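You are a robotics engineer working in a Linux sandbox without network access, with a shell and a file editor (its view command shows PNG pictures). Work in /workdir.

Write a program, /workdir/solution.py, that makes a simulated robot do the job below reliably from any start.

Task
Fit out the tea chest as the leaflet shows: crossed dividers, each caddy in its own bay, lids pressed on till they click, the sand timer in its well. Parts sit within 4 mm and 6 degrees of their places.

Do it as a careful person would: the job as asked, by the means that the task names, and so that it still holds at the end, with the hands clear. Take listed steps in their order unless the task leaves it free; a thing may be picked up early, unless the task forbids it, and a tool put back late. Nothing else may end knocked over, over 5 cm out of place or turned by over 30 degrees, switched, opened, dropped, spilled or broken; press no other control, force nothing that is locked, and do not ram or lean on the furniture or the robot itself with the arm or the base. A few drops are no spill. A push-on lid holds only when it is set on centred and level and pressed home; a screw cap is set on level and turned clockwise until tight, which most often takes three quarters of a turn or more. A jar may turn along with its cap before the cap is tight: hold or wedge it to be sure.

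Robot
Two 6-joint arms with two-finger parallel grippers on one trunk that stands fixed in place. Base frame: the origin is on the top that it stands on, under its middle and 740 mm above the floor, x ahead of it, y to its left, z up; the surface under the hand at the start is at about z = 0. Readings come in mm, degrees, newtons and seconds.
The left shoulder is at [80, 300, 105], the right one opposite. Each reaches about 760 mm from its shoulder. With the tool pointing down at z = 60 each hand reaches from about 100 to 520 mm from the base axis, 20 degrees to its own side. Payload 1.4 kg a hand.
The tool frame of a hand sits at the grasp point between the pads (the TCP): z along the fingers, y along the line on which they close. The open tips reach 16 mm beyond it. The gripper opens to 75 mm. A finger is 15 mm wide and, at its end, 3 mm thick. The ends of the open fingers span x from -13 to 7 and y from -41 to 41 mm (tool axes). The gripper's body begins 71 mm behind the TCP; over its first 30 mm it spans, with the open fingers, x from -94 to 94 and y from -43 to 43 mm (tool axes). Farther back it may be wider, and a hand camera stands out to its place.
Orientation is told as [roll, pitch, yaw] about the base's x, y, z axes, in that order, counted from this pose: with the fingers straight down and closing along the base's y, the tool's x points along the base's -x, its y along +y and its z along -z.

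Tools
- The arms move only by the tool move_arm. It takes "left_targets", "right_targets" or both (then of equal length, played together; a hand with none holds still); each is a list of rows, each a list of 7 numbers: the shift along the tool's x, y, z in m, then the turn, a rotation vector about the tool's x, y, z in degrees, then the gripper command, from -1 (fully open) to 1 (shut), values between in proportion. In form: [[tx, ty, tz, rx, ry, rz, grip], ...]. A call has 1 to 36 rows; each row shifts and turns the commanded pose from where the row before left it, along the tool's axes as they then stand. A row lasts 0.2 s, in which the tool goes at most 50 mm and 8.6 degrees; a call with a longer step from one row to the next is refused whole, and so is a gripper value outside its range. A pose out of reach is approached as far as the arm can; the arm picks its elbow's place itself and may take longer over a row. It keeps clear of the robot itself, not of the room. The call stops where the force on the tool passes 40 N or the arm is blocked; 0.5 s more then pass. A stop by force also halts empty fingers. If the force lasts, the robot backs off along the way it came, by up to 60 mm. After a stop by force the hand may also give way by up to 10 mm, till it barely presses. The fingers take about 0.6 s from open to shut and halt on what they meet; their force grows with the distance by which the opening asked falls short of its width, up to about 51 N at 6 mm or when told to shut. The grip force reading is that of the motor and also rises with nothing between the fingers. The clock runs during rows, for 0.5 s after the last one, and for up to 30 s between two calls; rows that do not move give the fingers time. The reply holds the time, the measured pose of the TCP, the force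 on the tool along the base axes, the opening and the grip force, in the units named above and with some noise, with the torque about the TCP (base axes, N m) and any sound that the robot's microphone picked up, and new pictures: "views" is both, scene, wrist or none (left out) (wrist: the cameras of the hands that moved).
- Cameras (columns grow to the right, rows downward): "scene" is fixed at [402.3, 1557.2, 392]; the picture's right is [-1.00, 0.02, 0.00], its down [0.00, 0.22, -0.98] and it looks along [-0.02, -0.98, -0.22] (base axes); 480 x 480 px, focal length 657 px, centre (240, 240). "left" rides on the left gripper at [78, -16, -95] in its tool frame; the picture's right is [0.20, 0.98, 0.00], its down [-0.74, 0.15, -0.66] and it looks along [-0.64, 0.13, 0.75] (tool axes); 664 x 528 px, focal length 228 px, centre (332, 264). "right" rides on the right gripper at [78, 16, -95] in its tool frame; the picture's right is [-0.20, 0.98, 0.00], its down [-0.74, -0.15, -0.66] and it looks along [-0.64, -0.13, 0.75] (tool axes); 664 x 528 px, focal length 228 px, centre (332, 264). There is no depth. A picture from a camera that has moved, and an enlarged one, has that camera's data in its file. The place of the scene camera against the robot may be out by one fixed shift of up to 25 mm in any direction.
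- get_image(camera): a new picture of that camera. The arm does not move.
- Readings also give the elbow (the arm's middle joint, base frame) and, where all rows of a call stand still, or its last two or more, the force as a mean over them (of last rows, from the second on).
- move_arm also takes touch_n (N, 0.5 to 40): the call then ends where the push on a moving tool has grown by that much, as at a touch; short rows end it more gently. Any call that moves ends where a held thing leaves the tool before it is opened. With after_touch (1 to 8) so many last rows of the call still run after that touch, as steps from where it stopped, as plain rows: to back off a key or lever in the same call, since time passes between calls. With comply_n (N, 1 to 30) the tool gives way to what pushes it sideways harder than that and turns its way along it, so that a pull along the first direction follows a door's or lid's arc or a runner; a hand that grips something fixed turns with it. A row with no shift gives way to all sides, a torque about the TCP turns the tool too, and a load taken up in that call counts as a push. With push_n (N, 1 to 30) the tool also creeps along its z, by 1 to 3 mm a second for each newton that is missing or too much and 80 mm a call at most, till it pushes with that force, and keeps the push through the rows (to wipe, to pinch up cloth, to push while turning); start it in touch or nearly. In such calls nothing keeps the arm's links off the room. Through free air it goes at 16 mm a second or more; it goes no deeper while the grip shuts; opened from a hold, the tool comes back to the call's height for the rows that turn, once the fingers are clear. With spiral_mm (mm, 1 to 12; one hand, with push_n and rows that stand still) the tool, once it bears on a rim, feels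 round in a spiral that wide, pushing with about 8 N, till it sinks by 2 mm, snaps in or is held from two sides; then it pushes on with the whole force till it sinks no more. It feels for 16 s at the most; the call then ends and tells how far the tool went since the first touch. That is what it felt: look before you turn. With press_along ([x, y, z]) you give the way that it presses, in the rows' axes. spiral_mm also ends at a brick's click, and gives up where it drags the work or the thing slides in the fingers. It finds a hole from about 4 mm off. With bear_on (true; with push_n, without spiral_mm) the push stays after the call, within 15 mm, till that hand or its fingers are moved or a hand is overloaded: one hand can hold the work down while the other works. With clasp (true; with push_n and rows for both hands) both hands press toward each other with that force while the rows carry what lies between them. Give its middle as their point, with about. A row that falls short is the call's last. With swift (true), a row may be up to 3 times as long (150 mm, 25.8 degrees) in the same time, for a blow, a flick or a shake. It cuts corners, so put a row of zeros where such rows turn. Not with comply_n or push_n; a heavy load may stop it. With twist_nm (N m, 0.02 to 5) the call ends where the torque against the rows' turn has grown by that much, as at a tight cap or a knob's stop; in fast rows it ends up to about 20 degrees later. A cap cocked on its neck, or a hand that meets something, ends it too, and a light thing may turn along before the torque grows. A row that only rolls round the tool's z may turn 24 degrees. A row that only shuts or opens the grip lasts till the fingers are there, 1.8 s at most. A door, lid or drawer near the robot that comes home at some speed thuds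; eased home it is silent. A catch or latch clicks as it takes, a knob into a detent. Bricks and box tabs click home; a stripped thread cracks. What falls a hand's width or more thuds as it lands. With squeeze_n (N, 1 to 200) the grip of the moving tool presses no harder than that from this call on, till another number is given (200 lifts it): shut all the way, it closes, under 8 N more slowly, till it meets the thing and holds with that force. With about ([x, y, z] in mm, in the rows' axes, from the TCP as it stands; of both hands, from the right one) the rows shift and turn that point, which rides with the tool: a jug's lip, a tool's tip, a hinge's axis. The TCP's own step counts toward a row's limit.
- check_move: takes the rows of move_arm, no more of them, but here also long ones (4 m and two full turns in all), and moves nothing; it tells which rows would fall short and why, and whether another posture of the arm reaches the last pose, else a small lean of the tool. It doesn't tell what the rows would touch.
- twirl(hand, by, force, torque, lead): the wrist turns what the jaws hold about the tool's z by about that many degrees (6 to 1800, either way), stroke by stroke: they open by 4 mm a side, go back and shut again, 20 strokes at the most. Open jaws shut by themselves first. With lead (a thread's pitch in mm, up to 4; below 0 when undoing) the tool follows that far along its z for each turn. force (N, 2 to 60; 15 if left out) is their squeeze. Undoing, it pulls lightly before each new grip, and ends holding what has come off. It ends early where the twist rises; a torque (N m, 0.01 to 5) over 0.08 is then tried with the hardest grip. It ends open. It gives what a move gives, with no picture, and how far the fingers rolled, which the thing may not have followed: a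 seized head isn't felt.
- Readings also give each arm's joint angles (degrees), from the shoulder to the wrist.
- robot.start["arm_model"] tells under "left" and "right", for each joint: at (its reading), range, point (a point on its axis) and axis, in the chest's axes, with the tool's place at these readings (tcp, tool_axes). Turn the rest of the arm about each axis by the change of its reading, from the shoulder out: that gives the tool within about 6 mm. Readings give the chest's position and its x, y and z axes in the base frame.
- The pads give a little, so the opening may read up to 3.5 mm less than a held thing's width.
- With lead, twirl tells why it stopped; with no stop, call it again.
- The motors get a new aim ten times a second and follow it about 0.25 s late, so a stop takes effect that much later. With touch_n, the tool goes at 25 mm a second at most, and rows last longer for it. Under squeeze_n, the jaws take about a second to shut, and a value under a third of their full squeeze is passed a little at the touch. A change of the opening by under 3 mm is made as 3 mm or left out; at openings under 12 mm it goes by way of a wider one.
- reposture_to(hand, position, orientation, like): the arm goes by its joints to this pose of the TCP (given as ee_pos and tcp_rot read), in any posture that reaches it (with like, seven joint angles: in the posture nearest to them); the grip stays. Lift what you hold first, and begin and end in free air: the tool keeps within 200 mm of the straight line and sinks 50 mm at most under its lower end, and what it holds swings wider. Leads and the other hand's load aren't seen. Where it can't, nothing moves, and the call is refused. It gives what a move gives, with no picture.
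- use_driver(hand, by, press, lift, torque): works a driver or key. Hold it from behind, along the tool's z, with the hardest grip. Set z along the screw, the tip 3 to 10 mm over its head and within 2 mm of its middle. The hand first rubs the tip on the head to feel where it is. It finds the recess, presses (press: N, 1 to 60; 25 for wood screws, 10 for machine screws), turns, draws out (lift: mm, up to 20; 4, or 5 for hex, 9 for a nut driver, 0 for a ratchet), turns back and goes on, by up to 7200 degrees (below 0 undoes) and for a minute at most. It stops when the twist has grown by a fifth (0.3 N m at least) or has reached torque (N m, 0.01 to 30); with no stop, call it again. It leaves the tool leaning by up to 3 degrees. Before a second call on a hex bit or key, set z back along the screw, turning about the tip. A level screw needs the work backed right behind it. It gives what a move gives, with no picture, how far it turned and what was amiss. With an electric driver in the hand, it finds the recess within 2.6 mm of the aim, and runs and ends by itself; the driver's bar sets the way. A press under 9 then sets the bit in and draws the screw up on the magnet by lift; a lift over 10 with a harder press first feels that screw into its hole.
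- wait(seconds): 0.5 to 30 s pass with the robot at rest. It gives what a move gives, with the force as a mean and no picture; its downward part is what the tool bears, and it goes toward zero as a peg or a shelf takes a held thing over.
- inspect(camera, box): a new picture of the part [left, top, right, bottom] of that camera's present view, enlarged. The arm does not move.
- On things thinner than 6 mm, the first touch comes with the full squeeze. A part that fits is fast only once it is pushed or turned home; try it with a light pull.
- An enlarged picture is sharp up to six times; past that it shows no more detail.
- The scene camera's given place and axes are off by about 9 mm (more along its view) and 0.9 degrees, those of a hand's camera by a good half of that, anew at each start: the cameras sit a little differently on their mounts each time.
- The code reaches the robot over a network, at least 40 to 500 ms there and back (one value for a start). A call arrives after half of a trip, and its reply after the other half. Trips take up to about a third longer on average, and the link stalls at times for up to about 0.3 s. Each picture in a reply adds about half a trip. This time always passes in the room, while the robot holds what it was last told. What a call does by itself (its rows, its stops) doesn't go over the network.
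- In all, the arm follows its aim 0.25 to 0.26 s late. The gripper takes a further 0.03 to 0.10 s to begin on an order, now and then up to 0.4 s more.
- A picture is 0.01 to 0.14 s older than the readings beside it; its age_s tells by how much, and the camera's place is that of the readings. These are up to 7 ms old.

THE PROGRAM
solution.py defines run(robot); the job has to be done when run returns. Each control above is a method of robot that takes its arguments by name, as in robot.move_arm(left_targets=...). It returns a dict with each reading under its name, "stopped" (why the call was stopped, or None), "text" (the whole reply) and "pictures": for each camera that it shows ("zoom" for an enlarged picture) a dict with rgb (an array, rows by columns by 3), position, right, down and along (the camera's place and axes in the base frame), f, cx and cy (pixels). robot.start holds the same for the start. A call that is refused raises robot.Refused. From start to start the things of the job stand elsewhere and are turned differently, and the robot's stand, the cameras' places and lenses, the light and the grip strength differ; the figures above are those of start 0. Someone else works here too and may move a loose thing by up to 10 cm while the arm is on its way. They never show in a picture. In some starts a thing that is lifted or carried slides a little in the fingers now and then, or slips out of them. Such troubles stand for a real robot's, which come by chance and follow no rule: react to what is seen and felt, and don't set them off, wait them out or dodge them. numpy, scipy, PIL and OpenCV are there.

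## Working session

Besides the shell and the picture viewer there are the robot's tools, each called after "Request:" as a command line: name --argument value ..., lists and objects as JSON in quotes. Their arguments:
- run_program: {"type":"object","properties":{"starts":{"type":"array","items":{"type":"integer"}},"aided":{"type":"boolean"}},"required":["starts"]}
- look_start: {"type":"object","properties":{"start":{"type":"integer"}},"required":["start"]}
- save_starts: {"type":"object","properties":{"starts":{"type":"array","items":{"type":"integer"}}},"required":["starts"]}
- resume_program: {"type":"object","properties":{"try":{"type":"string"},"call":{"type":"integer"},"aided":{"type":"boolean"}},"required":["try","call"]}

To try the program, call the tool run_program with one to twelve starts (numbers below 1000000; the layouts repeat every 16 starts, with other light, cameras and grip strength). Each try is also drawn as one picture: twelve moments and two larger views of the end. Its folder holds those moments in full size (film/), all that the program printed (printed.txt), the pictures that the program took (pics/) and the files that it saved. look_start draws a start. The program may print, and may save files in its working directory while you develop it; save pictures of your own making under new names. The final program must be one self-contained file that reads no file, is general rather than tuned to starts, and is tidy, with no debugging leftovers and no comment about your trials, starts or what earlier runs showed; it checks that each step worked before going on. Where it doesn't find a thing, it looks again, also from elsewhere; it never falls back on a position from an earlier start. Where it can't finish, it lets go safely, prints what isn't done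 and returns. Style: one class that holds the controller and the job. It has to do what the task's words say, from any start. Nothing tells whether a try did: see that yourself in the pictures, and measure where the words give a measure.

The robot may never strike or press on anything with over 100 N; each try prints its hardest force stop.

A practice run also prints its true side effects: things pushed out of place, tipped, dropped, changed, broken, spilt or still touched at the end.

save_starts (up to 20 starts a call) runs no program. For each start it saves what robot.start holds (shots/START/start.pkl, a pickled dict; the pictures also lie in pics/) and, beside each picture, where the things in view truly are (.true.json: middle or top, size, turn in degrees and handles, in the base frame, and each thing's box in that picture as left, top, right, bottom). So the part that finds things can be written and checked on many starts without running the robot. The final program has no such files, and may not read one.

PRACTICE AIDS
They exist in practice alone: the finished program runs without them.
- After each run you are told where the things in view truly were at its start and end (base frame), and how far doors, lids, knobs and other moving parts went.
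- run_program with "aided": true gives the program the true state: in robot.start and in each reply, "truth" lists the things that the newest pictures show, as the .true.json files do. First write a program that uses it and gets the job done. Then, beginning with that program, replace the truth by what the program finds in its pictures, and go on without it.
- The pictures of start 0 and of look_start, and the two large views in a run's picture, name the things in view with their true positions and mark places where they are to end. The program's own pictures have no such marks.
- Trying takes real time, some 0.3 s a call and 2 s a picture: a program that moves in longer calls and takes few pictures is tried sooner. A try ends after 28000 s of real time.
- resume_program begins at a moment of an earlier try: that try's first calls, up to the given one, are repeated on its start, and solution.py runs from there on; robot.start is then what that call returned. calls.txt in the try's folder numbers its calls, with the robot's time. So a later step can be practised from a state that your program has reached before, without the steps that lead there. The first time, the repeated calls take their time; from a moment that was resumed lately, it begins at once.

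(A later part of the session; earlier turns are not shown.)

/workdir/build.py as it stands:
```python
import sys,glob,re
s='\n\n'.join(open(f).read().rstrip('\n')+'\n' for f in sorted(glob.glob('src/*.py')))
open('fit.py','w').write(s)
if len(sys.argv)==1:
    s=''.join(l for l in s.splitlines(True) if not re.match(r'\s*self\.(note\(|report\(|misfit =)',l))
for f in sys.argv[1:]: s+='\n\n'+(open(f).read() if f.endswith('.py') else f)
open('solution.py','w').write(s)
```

```bash
cd /workdir && python build.py && python lint.py; wc -l solution.py; grep -nE "note\(|pickle|truth|open\(|report\(|misfit" solution.py | head -20; grep -nE "^class |^def " solution.py
```

```text
undefined set() unread {'run', '__init__'}
1989 lines 105 over 100
1989 solution.py
1426:        def misfits(values):
1435:        misfits(least_squares(misfits, start, max_nfev=60).x)
26:def shift(x=0.0, y=0.0, z=0.0):
33:def turn(axis, angle):
42:def to_pose(step):
51:def to_step(pose):
56:def moved(pose, points):
61:def wrapped(angle):
65:def bearing(vector):
69:def heading(pose):
73:def lean(pose):
77:def levelled(pose, limit=25.0):
82:def grid(*axes):
93:def link_poses(joints):
107:def joints_for(tool):
125:def jacobian(joints):
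133:def levers(joints):
145:def solid(colour, corners):
151:def block(colour, xs, ys, zs):
155:def lathe(colour, *profile):
159:def line(*corners, sharp=True, pitch=6.0):
168:def frame(xs, ys, z, **style):
172:def ring(radius, z, x=0.0, sharp=True, count=48):
179:def moved_edges(pose, edges):
183:def make_shape(solids, edges=(), drums=(), band=2.0, leans=(0,), mark=None):
198:def leaning(shape, angle, roll=np.eye(4)):
204:def joined(shape, other, pose):
214:def chest_shape():
236:def divider_shape(colour, slot_on_top):
250:def stand_shape():
263:def caddy_shape(colour):
269:def lid_shape():
278:def timer_shape():
286:def leaflet_shape():
298:def hand_shape(opening):
313:def finger_points(opening):
321:def robot_shape(idle_side):
345:def cast(shape, eye, rays, grown=0.0):
358:def boxed(points, corners, margin):
363:def distance(shape, pose, points, cap=80.0):
397:def table_gains(picture):
405:def make_view(picture, gains):
413:def mask(view, colour):
425:def alike_in_colour(shape, other):
429:def pixels_of(view, points):
434:def rays_of(view, pixels):
438:def read(image, pixels):
444:def painted(view, colour, pixels):
449:def in_frame(view, pixels):
453:def in_sight(view, points, screens):
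468:def facing_edges(view, shape, pose):
495:def subset(edges, keep):
499:def colour_scores(view, shape, pose, shifts, screens):
514:def table_shifts(reach, pitch):
519:def blobs(view, shape):
533:def end_for_end(shape, pose):
537:def mark_faces(shape, pose, cameras):
545:def mark_score(view, shape, pose, screens):
554:def right_way_up(view, shape, pose, screens):
561:def along_ray(view, point):
567:def edge_peaks(view, edges, pixels, runs, normals, span, count=5):
588:def best_step(rates, places, strengths, noise, starts, span):
610:def match(view, shape, pose, pivot, spread, screens):
641:def find_leaflet(views, chest, direction):
657:def board_poses(evidence, corner, pitch, random, count=5):
672:def wall_frames(pose, angles):
677:def squareness(frames, cameras):
683:def label_steps(view, pose, screens):
714:def handling(width, heights, depth, tilts, headings=24, symmetry=1, aside=0,
730:def righting(width, heights, leans, steepest, squeeze):
741:def by_the_edges():
784:class Setback(Exception):
788:class Defeat(Exception):
792:class Missing(Setback):
800:def make_arm(start, name):
813:def read_joints(arm, reply):
819:def joint_errors(arm, joints):
827:def foot_of(arm):
831:def tool_at(arm, joints, way=0.0):
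837:def joints_at(arm, tool):
845:def slack(arm, joints):
851:def limits(arm, joints):
857:def overbend(arm, joints):
862:def room(arm, joints):
868:def rows_for(arm, aims):
875:def in_steps(postures, length=35.0, angle=7.0):
885:def overlooked(cameras, points):
892:def convincing(found):
896:def fallen(pose):
900:def on_end(name, pose):
904:class TeaChestFitter:
1988:def run(robot):
```

```bash
cd /workdir && grep -nE "#" solution.py | head -80; echo ----; grep -nE "print\(" solution.py; sed -n 1,60p solution.py
```

```text
20:# ---------------------------------------------------------------------------- poses
86:# ---------------------------------------------------------------------------- the arms
141:# ---------------------------------------------------------------------------- shapes
142:# A shape is a set of convex, coloured solids and of short edge pieces. An edge piece is a row
143:# of its middle, its run and a flag that tells if it shows inside the outline too.
293:# Cuts through a finger: the depth, the back edge, the inner and the outer face.
374:# ---------------------------------------------------------------------------- pictures
378:PAINTS = {  # ranges of hue, saturation and value once the table has been scaled to TABLE_RGB
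699:# ---------------------------------------------------------------------------- the job
705:# An arm's errors, by rows: the joints' offsets, their sag per metre of lever, their play;
706:# the tool's drift and the foot's lean; the tool's place on the wrist.
768:# A seated caddy is turned with the fingertips alone, which fit between its neighbours.
770:# Poses in which the tips of the shut fingers touch a point.
772:# Poses in which the shut fingers lie flat on a lid's knob, with the hand on its side.
775:SEATS = {  # in the leaflet's order: what carries each part, and where
919:    # ------------------------------------------------------------------------ moving
1071:    # ------------------------------------------------------------------------ looking
1373:    # ------------------------------------------------------------------------ getting to know the table
1488:    # ------------------------------------------------------------------------ planning
1590:    # ------------------------------------------------------------------------ handling
1889:    # ------------------------------------------------------------------------ the whole job
1978:        except Exception as trouble:  # whatever stops the job, the hand still has to let go safely
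----
1979:            print(f"Stopped: {trouble}.")
1982:                print(f"Not done: the {name} is not fitted.")
1984:                print(f"Not done: the label of the {name} does not face the front.")
"""Fits out the tea chest: crossed dividers, four caddies, their lids and the sand timer.

Lengths are in mm and angles in degrees. A pose is a 4 x 4 matrix; most helpers also take
stacks of poses. Things are found by matching their known shapes to the hand cameras' pictures.
"""
from contextlib import suppress
from functools import partial
from itertools import product
from operator import itemgetter
from types import SimpleNamespace

import cv2
import numpy as np
from numpy.linalg import inv, norm
from scipy import ndimage
from scipy.optimize import least_squares
from scipy.spatial import ConvexHull
from scipy.spatial.transform import Rotation

# ---------------------------------------------------------------------------- poses

X, Y, Z = range(3)
DOWN = np.diag([-1.0, 1.0, -1.0, 1.0])


def shift(x=0.0, y=0.0, z=0.0):
    offset = np.stack(np.broadcast_arrays(x, y, z), -1)
    pose = np.tile(np.eye(4), offset.shape[:-1] + (1, 1))
    pose[..., :3, 3] = offset
    return pose


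def turn(axis, angle):
    angle = np.radians(angle)
    pose = np.tile(np.eye(4), np.shape(angle) + (1, 1))
    i, j = (axis + 1) % 3, (axis + 2) % 3
    pose[..., i, i] = pose[..., j, j] = np.cos(angle)
    pose[..., j, i], pose[..., i, j] = np.sin(angle), -np.sin(angle)
    return pose


def to_pose(step):
    """The pose of a shift and a rotation vector."""
    step = np.array(step, float)
    pose = shift(step[..., 0], step[..., 1], step[..., 2])
    spin = Rotation.from_rotvec(step[..., 3:].reshape(-1, 3), degrees=True)
    pose[..., :3, :3] = spin.as_matrix().reshape(step.shape[:-1] + (3, 3))
    return pose


def to_step(pose):
    spin = Rotation.from_matrix(pose[..., :3, :3]).as_rotvec(degrees=True)
    return np.concatenate([pose[..., :3, 3], spin], -1)


def moved(pose, points):
    """Points (n x 3) carried by a pose, or by each pose of a stack."""
    return np.asarray(points) @ np.swapaxes(pose[..., :3, :3], -1, -2) + pose[..., None, :3, 3]
```

```bash
cd /workdir && sed -n 1415,1440p solution.py; sed -n 1885,1990p solution.py; cp solution.py final_v2.py
```

```text
        """Finds the arm's errors that make all sights of the chest agree on one level pose."""
        arm = self.arm
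        newest = arm.sights[-1]
        newest.seen = inv(newest.view.camera) @ newest.pose @ newest.anchor
        doubt = 100 * to_step(inv(newest.seen) @ to_pose(np.diag(CAMERA_DOUBT) / 100) @ newest.seen)
        newest.root = np.linalg.cholesky(inv(2 * inv(newest.firmness) + doubt.T @ doubt)).T
        joints, ways, seen, anchors, roots = map(np.array, zip(*[
            (found.view.joints, found.view.way, found.seen, found.anchor, found.root) for found in arm.sights]))
        chest = shift(z=-newest.pose[Z, 3]) @ levelled(newest.pose, 90)
        home = (arm.foot @ link_poses(arm.home)[-1])[:3, 3]

        def misfits(values):
            arm.errors = USUAL_ERRORS + ERROR_SPREAD * values[3:].reshape(-1, 6)
            self.places["chest"] = chest @ shift(*10 * values[:2]) @ turn(Z, values[2])
            measured = tool_at(arm, joints, ways) @ arm.mount @ seen
            steps = (roots @ to_step(inv(measured) @ self.places["chest"] @ anchors)[..., None])[..., 0]
            steps /= (1 + (steps ** 2).sum(1, keepdims=True) / 20) ** 0.25
            return np.r_[steps.ravel(), values[3:], (tool_at(arm, arm.home)[:3, 3] - home) / (1, 1, 3)]

        start = np.r_[0, 0, 0, ((arm.errors - USUAL_ERRORS) / ERROR_SPREAD).ravel()]
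        misfits(least_squares(misfits, start, max_nfev=60).x)
        for view in arm.views:
            view.camera = tool_at(arm, view.joints, view.way) @ arm.mount

    def sight_chest(self, view):
        found = self.fit(view, "chest", self.places["chest"], view.camera, (5, 5, 5, 1.5, 1.5, 1.5))
        else:
            self.insert()
            self.release()

    # ------------------------------------------------------------------------ the whole job

    def lose(self, name):
        """Notes that a thing has to be looked for; for a fitted part, the whole chest."""
        if name == self.load:
            self.lost[name], self.load = self.tool() @ self.hold, None
            self.set_gap(min(75, self.kind.width + 8))
        else:
            name = self.undermost(name) if name in self.done else name
            self.carriers.pop(name, None)
            self.hints[name] = self.places[name]
            self.forget(name)

    def fit_part(self, name):
        """Takes the part one stage nearer to its seat and tells whether it sits there."""
        if self.kind_of(name, self.places[name]) is RIGHTING[name]:
            self.stand_up(name)
            return False
        if not self.sits(name):
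            self.carry(name)
            if not self.sits(name):
                return False
        self.done.add(name)
        self.carriers[name], seat = SEATS[name]
        if name in LIDS:
            self.places[name] = self.places[self.carriers[name]] @ seat
        return True

    def face_front(self, name):
        """Tells whether a seated caddy can stay as it is; else turns it, by its lid if it has one."""
        for _ in range(2):
            seen = self.read_label(name, 15)
            if not seen or abs(self.offset(name)[5]) < 3.2:
                return True
        twist, top = np.clip(self.offset(name)[5], -40, 40), (name, *self.riders(name))[-1]
        place, kind = self.places[top], self.kind_of(top, self.places[top])
        fingers, _ = self.clearance(joints_at(self.arm, place @ kind.grasps), kind.gap, [name, top])
        costs = self.pick_strain(top, place) + np.maximum(12 - fingers, 0)
        index = self.choose(costs + self.whims(name, len(costs)), place @ kind.grasps)
        if index is None:
            raise Setback(f"the {name} cannot be turned")
        self.grip(top, kind.grasps[index])
        self.glide(shift(z=1) @ self.places[top] @ turn(Z, -twist) @ inv(self.places[top]) @ self.tool())
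        self.set_place(name, self.places[name] @ turn(Z, -twist))
        self.let_go(top)
        return False

    def persevere(self, attempt, names, rounds):
        """Makes the attempt on each part, the handiest first, and again after setbacks, till all have worked."""
        left, trouble = list(names), Setback("a part does not sit as it should")
        for _ in range(rounds):
            name = left[0]
            try:
                self.hunt()
                if self.load:
                    self.set_down()
                name = min(left, key=lambda part: self.pick_strain(part, self.places[part]).min()
                           + 5 * self.setbacks[part])
                if attempt(name):
                    left.remove(name)
            except Setback as setback:
                trouble = setback
                self.setbacks[name] += 1
                if isinstance(setback, Missing):
                    self.lose(setback.name)
            if not left:
                return
        raise trouble

    def withdraw(self):
        """Puts down what the hand still holds, if need be right where it is, and takes the hand clear."""
        self.places, self.lost = {**self.lost, **self.places}, {}
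        with suppress(Setback, self.robot.Refused):
            if self.load:
                self.set_down()
        with suppress(Setback, self.robot.Refused):
            if self.load:
                self.glide(shift(z=-self.lowest(self.tool()) - 8) @ self.tool(), pace=4, touch_n=4)
                self.release()
            self.travel(LOOKOUT)

    def run(self):
        try:
            self.survey()
            for names in (DIVIDERS[:1], DIVIDERS[1:], CADDIES, LIDS, (TIMER,)):
                self.persevere(self.fit_part, names, 12 + 3 * len(names))
                if names in (CADDIES, LIDS):
                    with suppress(Setback):
                        self.persevere(self.face_front, CADDIES, 11)
        except Exception as trouble:  # whatever stops the job, the hand still has to let go safely
            print(f"Stopped: {trouble}.")
        for name in SEATS:
            if name not in self.done:
                print(f"Not done: the {name} is not fitted.")
            elif name in CADDIES and abs(self.offset(name)[5]) > 6:
                print(f"Not done: the label of the {name} does not face the front.")
        self.withdraw()


def run(robot):
    TeaChestFitter(robot).run()
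```

Request:
run_program --starts '[306,307,308,309,310,311]'

```text
start 306: the program ran to its end; ended at 880 s after 561 calls; force stops 0; side effects: none; picture: runs/058_start306/film.png
truly, at the start (base frame, mm): tea chest middle [384.0, 153.0, 26.0], turned 18.0 degrees; pale divider middle [510.0, 378.0, 30.0], turned -70.0 degrees; dark divider middle [461.0, 361.0, 30.0], turned -70.0 degrees; tea caddy middle [146.0, 263.0, 37.0], turned 138.0 degrees; tea caddy middle [276.0, -57.0, 37.0], turned 78.0 degrees; tea caddy middle [214.0, 80.0, 37.0], turned 104.0 degrees; tea caddy middle [103.0, -118.0, 37.0], turned -171.0 degrees; sand timer middle [197.0, 196.0, 39.0], turned -73.0 degrees; caddy lid middle [783.0, 395.0, 14.0], turned 69.0 degrees; caddy lid middle [768.0, 506.0, 14.0], turned 175.0 degrees; caddy lid middle [568.0, 237.0, 14.0], turned -130.0 degrees; caddy lid middle [643.0, 538.0, 14.0], turned 165.0 degrees; divider stand middle [485.0, 370.0, 10.0], turned -160.0 degrees; leaflet middle [548.0, -22.0, 133.0], turned -140.0 degrees
truly, at the end (base frame, mm): tea chest middle [385.0, 153.0, 26.0], turned 18.0 degrees; pale divider middle [363.0, 147.0, 31.0], turned 18.0 degrees; dark divider middle [363.0, 147.0, 31.0], turned -72.0 degrees; tea caddy middle [326.0, 167.0, 46.0], turned 19.0 degrees; tea caddy middle [384.0, 184.0, 46.0], turned 21.0 degrees; tea caddy middle [343.0, 109.0, 46.0], turned 18.0 degrees; tea caddy middle [402.0, 126.0, 46.0], turned 18.0 degrees; sand timer middle [449.0, 174.0, 48.0], turned -77.0 degrees; caddy lid middle [343.0, 109.0, 90.0], turned -5.0 degrees; caddy lid middle [402.0, 126.0, 90.0], turned 121.0 degrees; caddy lid middle [326.0, 167.0, 90.0],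 turned -150.0 degrees; caddy lid middle [384.0, 184.0, 90.0], turned 124.0 degrees; divider stand middle [484.0, 369.0, 10.0], turned -160.0 degrees

start 307: the program ran to its end; ended at 959 s after 593 calls; force stops 0; side effects: none; picture: runs/058_start307/film.png
truly, at the start (base frame, mm): tea chest middle [389.0, -246.0, 26.0], turned 74.0 degrees; pale divider middle [400.0, -24.0, 30.0], turned 29.0 degrees; dark divider middle [425.0, -69.0, 30.0], turned 29.0 degrees; tea caddy middle [509.0, -650.0, 37.0], turned -153.0 degrees; tea caddy middle [224.0, -337.0, 37.0], turned -111.0 degrees; tea caddy middle [448.0, -568.0, 37.0], turned -155.0 degrees; sand timer middle [362.0, -445.0, 39.0], turned -25.0 degrees; caddy lid middle [155.0, 15.0, 14.0], turned 93.0 degrees; caddy lid middle [531.0, 1.0, 14.0], turned 128.0 degrees; caddy lid middle [209.0, 140.0, 14.0], turned -143.0 degrees; caddy lid middle [470.0, 183.0, 14.0], turned -44.0 degrees; leaflet middle [647.0, -279.0, 133.0], turned -91.0 degrees; divider stand middle [412.0, -46.0, 10.0], turned -61.0 degrees
truly, at the end (base frame, mm): tea chest middle [390.0, -246.0, 26.0], turned 74.0 degrees; pale divider middle [383.0, -268.0, 31.0], turned 74.0 degrees; dark divider middle [383.0, -268.0, 31.0], turned -16.0 degrees; tea caddy middle [347.0, -289.0, 46.0], turned 74.0 degrees; tea caddy middle [364.0, -233.0, 46.0], turned 73.0 degrees; tea caddy middle [404.0, -304.0, 46.0], turned 76.0 degrees; tea caddy middle [420.0, -249.0, 46.0], turned 74.0 degrees; sand timer middle [407.0, -182.0, 48.0], turned 18.0 degrees; caddy lid middle [347.0, -289.0, 90.0], turned 18.0 degrees; caddy lid middle [364.0, -233.0, 90.0], turned 112.0 degrees; caddy lid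 middle [404.0, -304.0, 90.0], turned 145.0 degrees; caddy lid middle [420.0, -249.0, 90.0], turned -79.0 degrees; divider stand middle [412.0, -46.0, 10.0], turned -61.0 degrees; leaflet middle [647.0, -279.0, 133.0], turned -91.0 degrees

start 308: the program ran to its end; ended at 768 s after 502 calls; force stops 0; side effects: none; picture: runs/058_start308/film.png
truly, at the start (base frame, mm): tea chest middle [343.0, 177.0, 26.0], turned -111.0 degrees; pale divider middle [513.0, 361.0, 30.0], turned -77.0 degrees; dark divider middle [462.0, 350.0, 30.0], turned -77.0 degrees; tea caddy middle [22.0, 153.0, 37.0], turned -99.0 degrees; tea caddy middle [110.0, 129.0, 37.0], turned -145.0 degrees; tea caddy middle [189.0, 254.0, 37.0], turned 154.0 degrees; tea caddy middle [122.0, 26.0, 37.0], turned -38.0 degrees; sand timer middle [208.0, 6.0, 39.0], turned -143.0 degrees; caddy lid middle [523.0, 608.0, 14.0], turned -165.0 degrees; caddy lid middle [258.0, 354.0, 14.0], turned -111.0 degrees; caddy lid middle [663.0, 383.0, 14.0], turned -153.0 degrees; caddy lid middle [265.0, 480.0, 14.0], turned -146.0 degrees; divider stand middle [488.0, 356.0, 10.0], turned -167.0 degrees; leaflet middle [531.0, 18.0, 133.0], turned -141.0 degrees
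truly, at the end (base frame, mm): tea chest middle [344.0, 177.0, 26.0], turned -111.0 degrees; pale divider middle [351.0, 198.0, 31.0], turned -111.0 degrees; dark divider middle [351.0, 198.0, 31.0], turned -21.0 degrees; tea caddy middle [389.0, 216.0, 46.0], turned -111.0 degrees; tea caddy middle [369.0, 160.0, 46.0], turned -112.0 degrees; tea caddy middle [334.0, 237.0, 46.0], turned -111.0 degrees; tea caddy middle [314.0, 182.0, 46.0], turned -110.0 degrees; sand timer middle [319.0, 116.0, 48.0], turned -117.0 degrees; caddy lid middle [314.0, 182.0, 90.0], turned 126.0 degrees; caddy lid middle [389.0, 216.0, 90.0], turned -163.0 degrees; caddy lid middle [334.0, 237.0, 90.0], turned 179.0 degrees; caddy lid middle [369.0, 160.0, 90.0], turned 133.0 degrees; divider stand middle [488.0, 356.0, 10.0], turned -167.0 degrees; leaflet middle [531.0, 18.0, 133.0], turned -141.0 degrees

start 309: the program ran to its end; ended at 681 s after 482 calls; force stops 0; side effects: none; picture: runs/058_start309/film.png
truly, at the start (base frame, mm): tea chest middle [375.0, 97.0, 26.0], turned 26.0 degrees; pale divider middle [401.0, 356.0, 30.0], turned -48.0 degrees; dark divider middle [363.0, 321.0, 30.0], turned -48.0 degrees; tea caddy middle [386.0, -151.0, 37.0], turned 131.0 degrees; tea caddy middle [264.0, 209.0, 37.0], turned 49.0 degrees; tea caddy middle [207.0, 19.0, 37.0], turned 49.0 degrees; tea caddy middle [128.0, 82.0, 37.0], turned 118.0 degrees; sand timer middle [137.0, -206.0, 39.0], turned -72.0 degrees; caddy lid middle [586.0, 418.0, 14.0], turned -76.0 degrees; caddy lid middle [653.0, 551.0, 14.0], turned 124.0 degrees; caddy lid middle [473.0, 238.0, 14.0], turned 14.0 degrees; caddy lid middle [323.0, 444.0, 14.0],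 turned -176.0 degrees; divider stand middle [382.0, 338.0, 10.0], turned -138.0 degrees; leaflet middle [626.0, -31.0, 133.0], turned -134.0 degrees
truly, at the end (base frame, mm): tea chest middle [376.0, 96.0, 26.0], turned 26.0 degrees; pale divider middle [355.0, 87.0, 31.0], turned 26.0 degrees; dark divider middle [356.0, 87.0, 31.0], turned -64.0 degrees; tea caddy middle [318.0, 101.0, 46.0], turned 26.0 degrees; tea caddy middle [370.0, 125.0, 46.0], turned 25.0 degrees; tea caddy middle [342.0, 46.0, 46.0], turned 28.0 degrees; tea caddy middle [396.0, 75.0, 46.0], turned 26.0 degrees; sand timer middle [437.0, 127.0, 48.0], turned -9.0 degrees; caddy lid middle [342.0, 46.0, 90.0], turned -136.0 degrees; caddy lid middle [396.0, 75.0, 90.0], turned 58.0 degrees; caddy lid middle [370.0, 125.0, 90.0], turned -15.0 degrees; caddy lid middle [318.0, 101.0, 90.0], turned 121.0 degrees; divider stand middle [381.0, 338.0, 10.0], turned -138.0 degrees

start 310: the program ran to its end; ended at 662 s after 468 calls; force stops 0; side effects: none; picture: runs/058_start310/film.png
truly, at the start (base frame, mm): tea chest middle [384.0, 168.0, 26.0], turned -42.0 degrees; pale divider middle [494.0, 353.0, 30.0], turned -29.0 degrees; dark divider middle [469.0, 308.0, 30.0], turned -29.0 degrees; tea caddy middle [182.0, 40.0, 37.0], turned 45.0 degrees; tea caddy middle [244.0, -39.0, 37.0], turned 124.0 degrees; tea caddy middle [271.0, 58.0, 37.0], turned -29.0 degrees; tea caddy middle [109.0, -46.0, 37.0], turned -35.0 degrees; sand timer middle [241.0, 225.0, 39.0], turned -172.0 degrees; caddy lid middle [188.0, 274.0, 14.0], turned -113.0 degrees; caddy lid middle [582.0, 403.0, 14.0], turned 175.0 degrees; caddy lid middle [311.0, 427.0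, 14.0], turned 10.0 degrees; caddy lid middle [529.0, 536.0, 14.0], turned -176.0 degrees; divider stand middle [482.0, 331.0, 10.0], turned -119.0 degrees; leaflet middle [590.0, 68.0, 133.0], turned -136.0 degrees
truly, at the end (base frame, mm): tea chest middle [384.0, 168.0, 26.0], turned -42.0 degrees; pale divider middle [367.0, 183.0, 31.0], turned -42.0 degrees; dark divider middle [367.0, 183.0, 31.0], turned 48.0 degrees; tea caddy middle [364.0, 225.0, 46.0], turned -42.0 degrees; tea caddy middle [410.0, 184.0, 46.0], turned -43.0 degrees; tea caddy middle [326.0, 181.0, 46.0], turned -42.0 degrees; tea caddy middle [369.0, 142.0, 46.0], turned -44.0 degrees; sand timer middle [435.0, 123.0, 48.0], turned 154.0 degrees; caddy lid middle [364.0, 225.0, 90.0], turned -157.0 degrees; caddy lid middle [326.0, 181.0, 90.0], turned 138.0 degrees; caddy lid middle [410.0, 184.0, 90.0], turned -24.0 degrees; caddy lid middle [369.0, 142.0, 90.0], turned 131.0 degrees; divider stand middle [482.0, 331.0, 10.0], turned -118.0 degrees

start 311: the program ran to its end; ended at 928 s after 600 calls; force stops 0; side effects: none; picture: runs/058_start311/film.png
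truly, at the start (base frame, mm): tea chest middle [435.0, 125.0, 26.0], turned 147.0 degrees; pale divider middle [429.0, 422.0, 30.0], turned -9.0 degrees; dark divider middle [421.0, 371.0, 30.0], turned -9.0 degrees; tea caddy middle [144.0, -54.0, 37.0], turned -109.0 degrees; tea caddy middle [226.0, -18.0, 37.0], turned 139.0 degrees; tea caddy middle [190.0, 140.0, 37.0], turned 74.0 degrees; tea caddy middle [255.0, 64.0, 37.0], turned 117.0 degrees; sand timer middle [304.0, 16.0, 39.0], turned -23.0 degrees; caddy lid middle [788.0, 294.0, 14.0], turned 116.0 degrees; caddy lid middle [762.0, 392.0, 14.0], turned 73.0 degrees; caddy lid middle [515.0, 506.0, 14.0], turned 25.0 degrees; caddy lid middle [646.0, 458.0, 14.0], turned 45.0 degrees; divider stand middle [425.0, 397.0, 10.0], turned -99.0 degrees; leaflet middle [651.0, -8.0, 133.0], turned -135.0 degrees
truly, at the end (base frame, mm): tea chest middle [435.0, 125.0, 26.0], turned 147.0 degrees; pale divider middle [454.0, 114.0, 31.0], turned -33.0 degrees; dark divider middle [454.0, 113.0, 31.0], turned 57.0 degrees; tea caddy middle [465.0, 73.0, 46.0], turned 147.0 degrees; tea caddy middle [412.0, 105.0, 46.0], turned 147.0 degrees; tea caddy middle [495.0, 122.0, 46.0], turned 149.0 degrees; tea caddy middle [444.0, 154.0, 46.0], turned 147.0 degrees; sand timer middle [378.0, 162.0, 48.0], turned 8.0 degrees; caddy lid middle [465.0, 73.0, 90.0], turned 84.0 degrees; caddy lid middle [444.0, 154.0, 90.0], turned 54.0 degrees; caddy lid middle [495.0, 122.0, 90.0], turned -14.0 degrees; caddy lid middle [412.0, 105.0, 90.0], turned 26.0 degrees; divider stand middle [425.0, 395.0, 10.0], turned -100.0 degrees
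```

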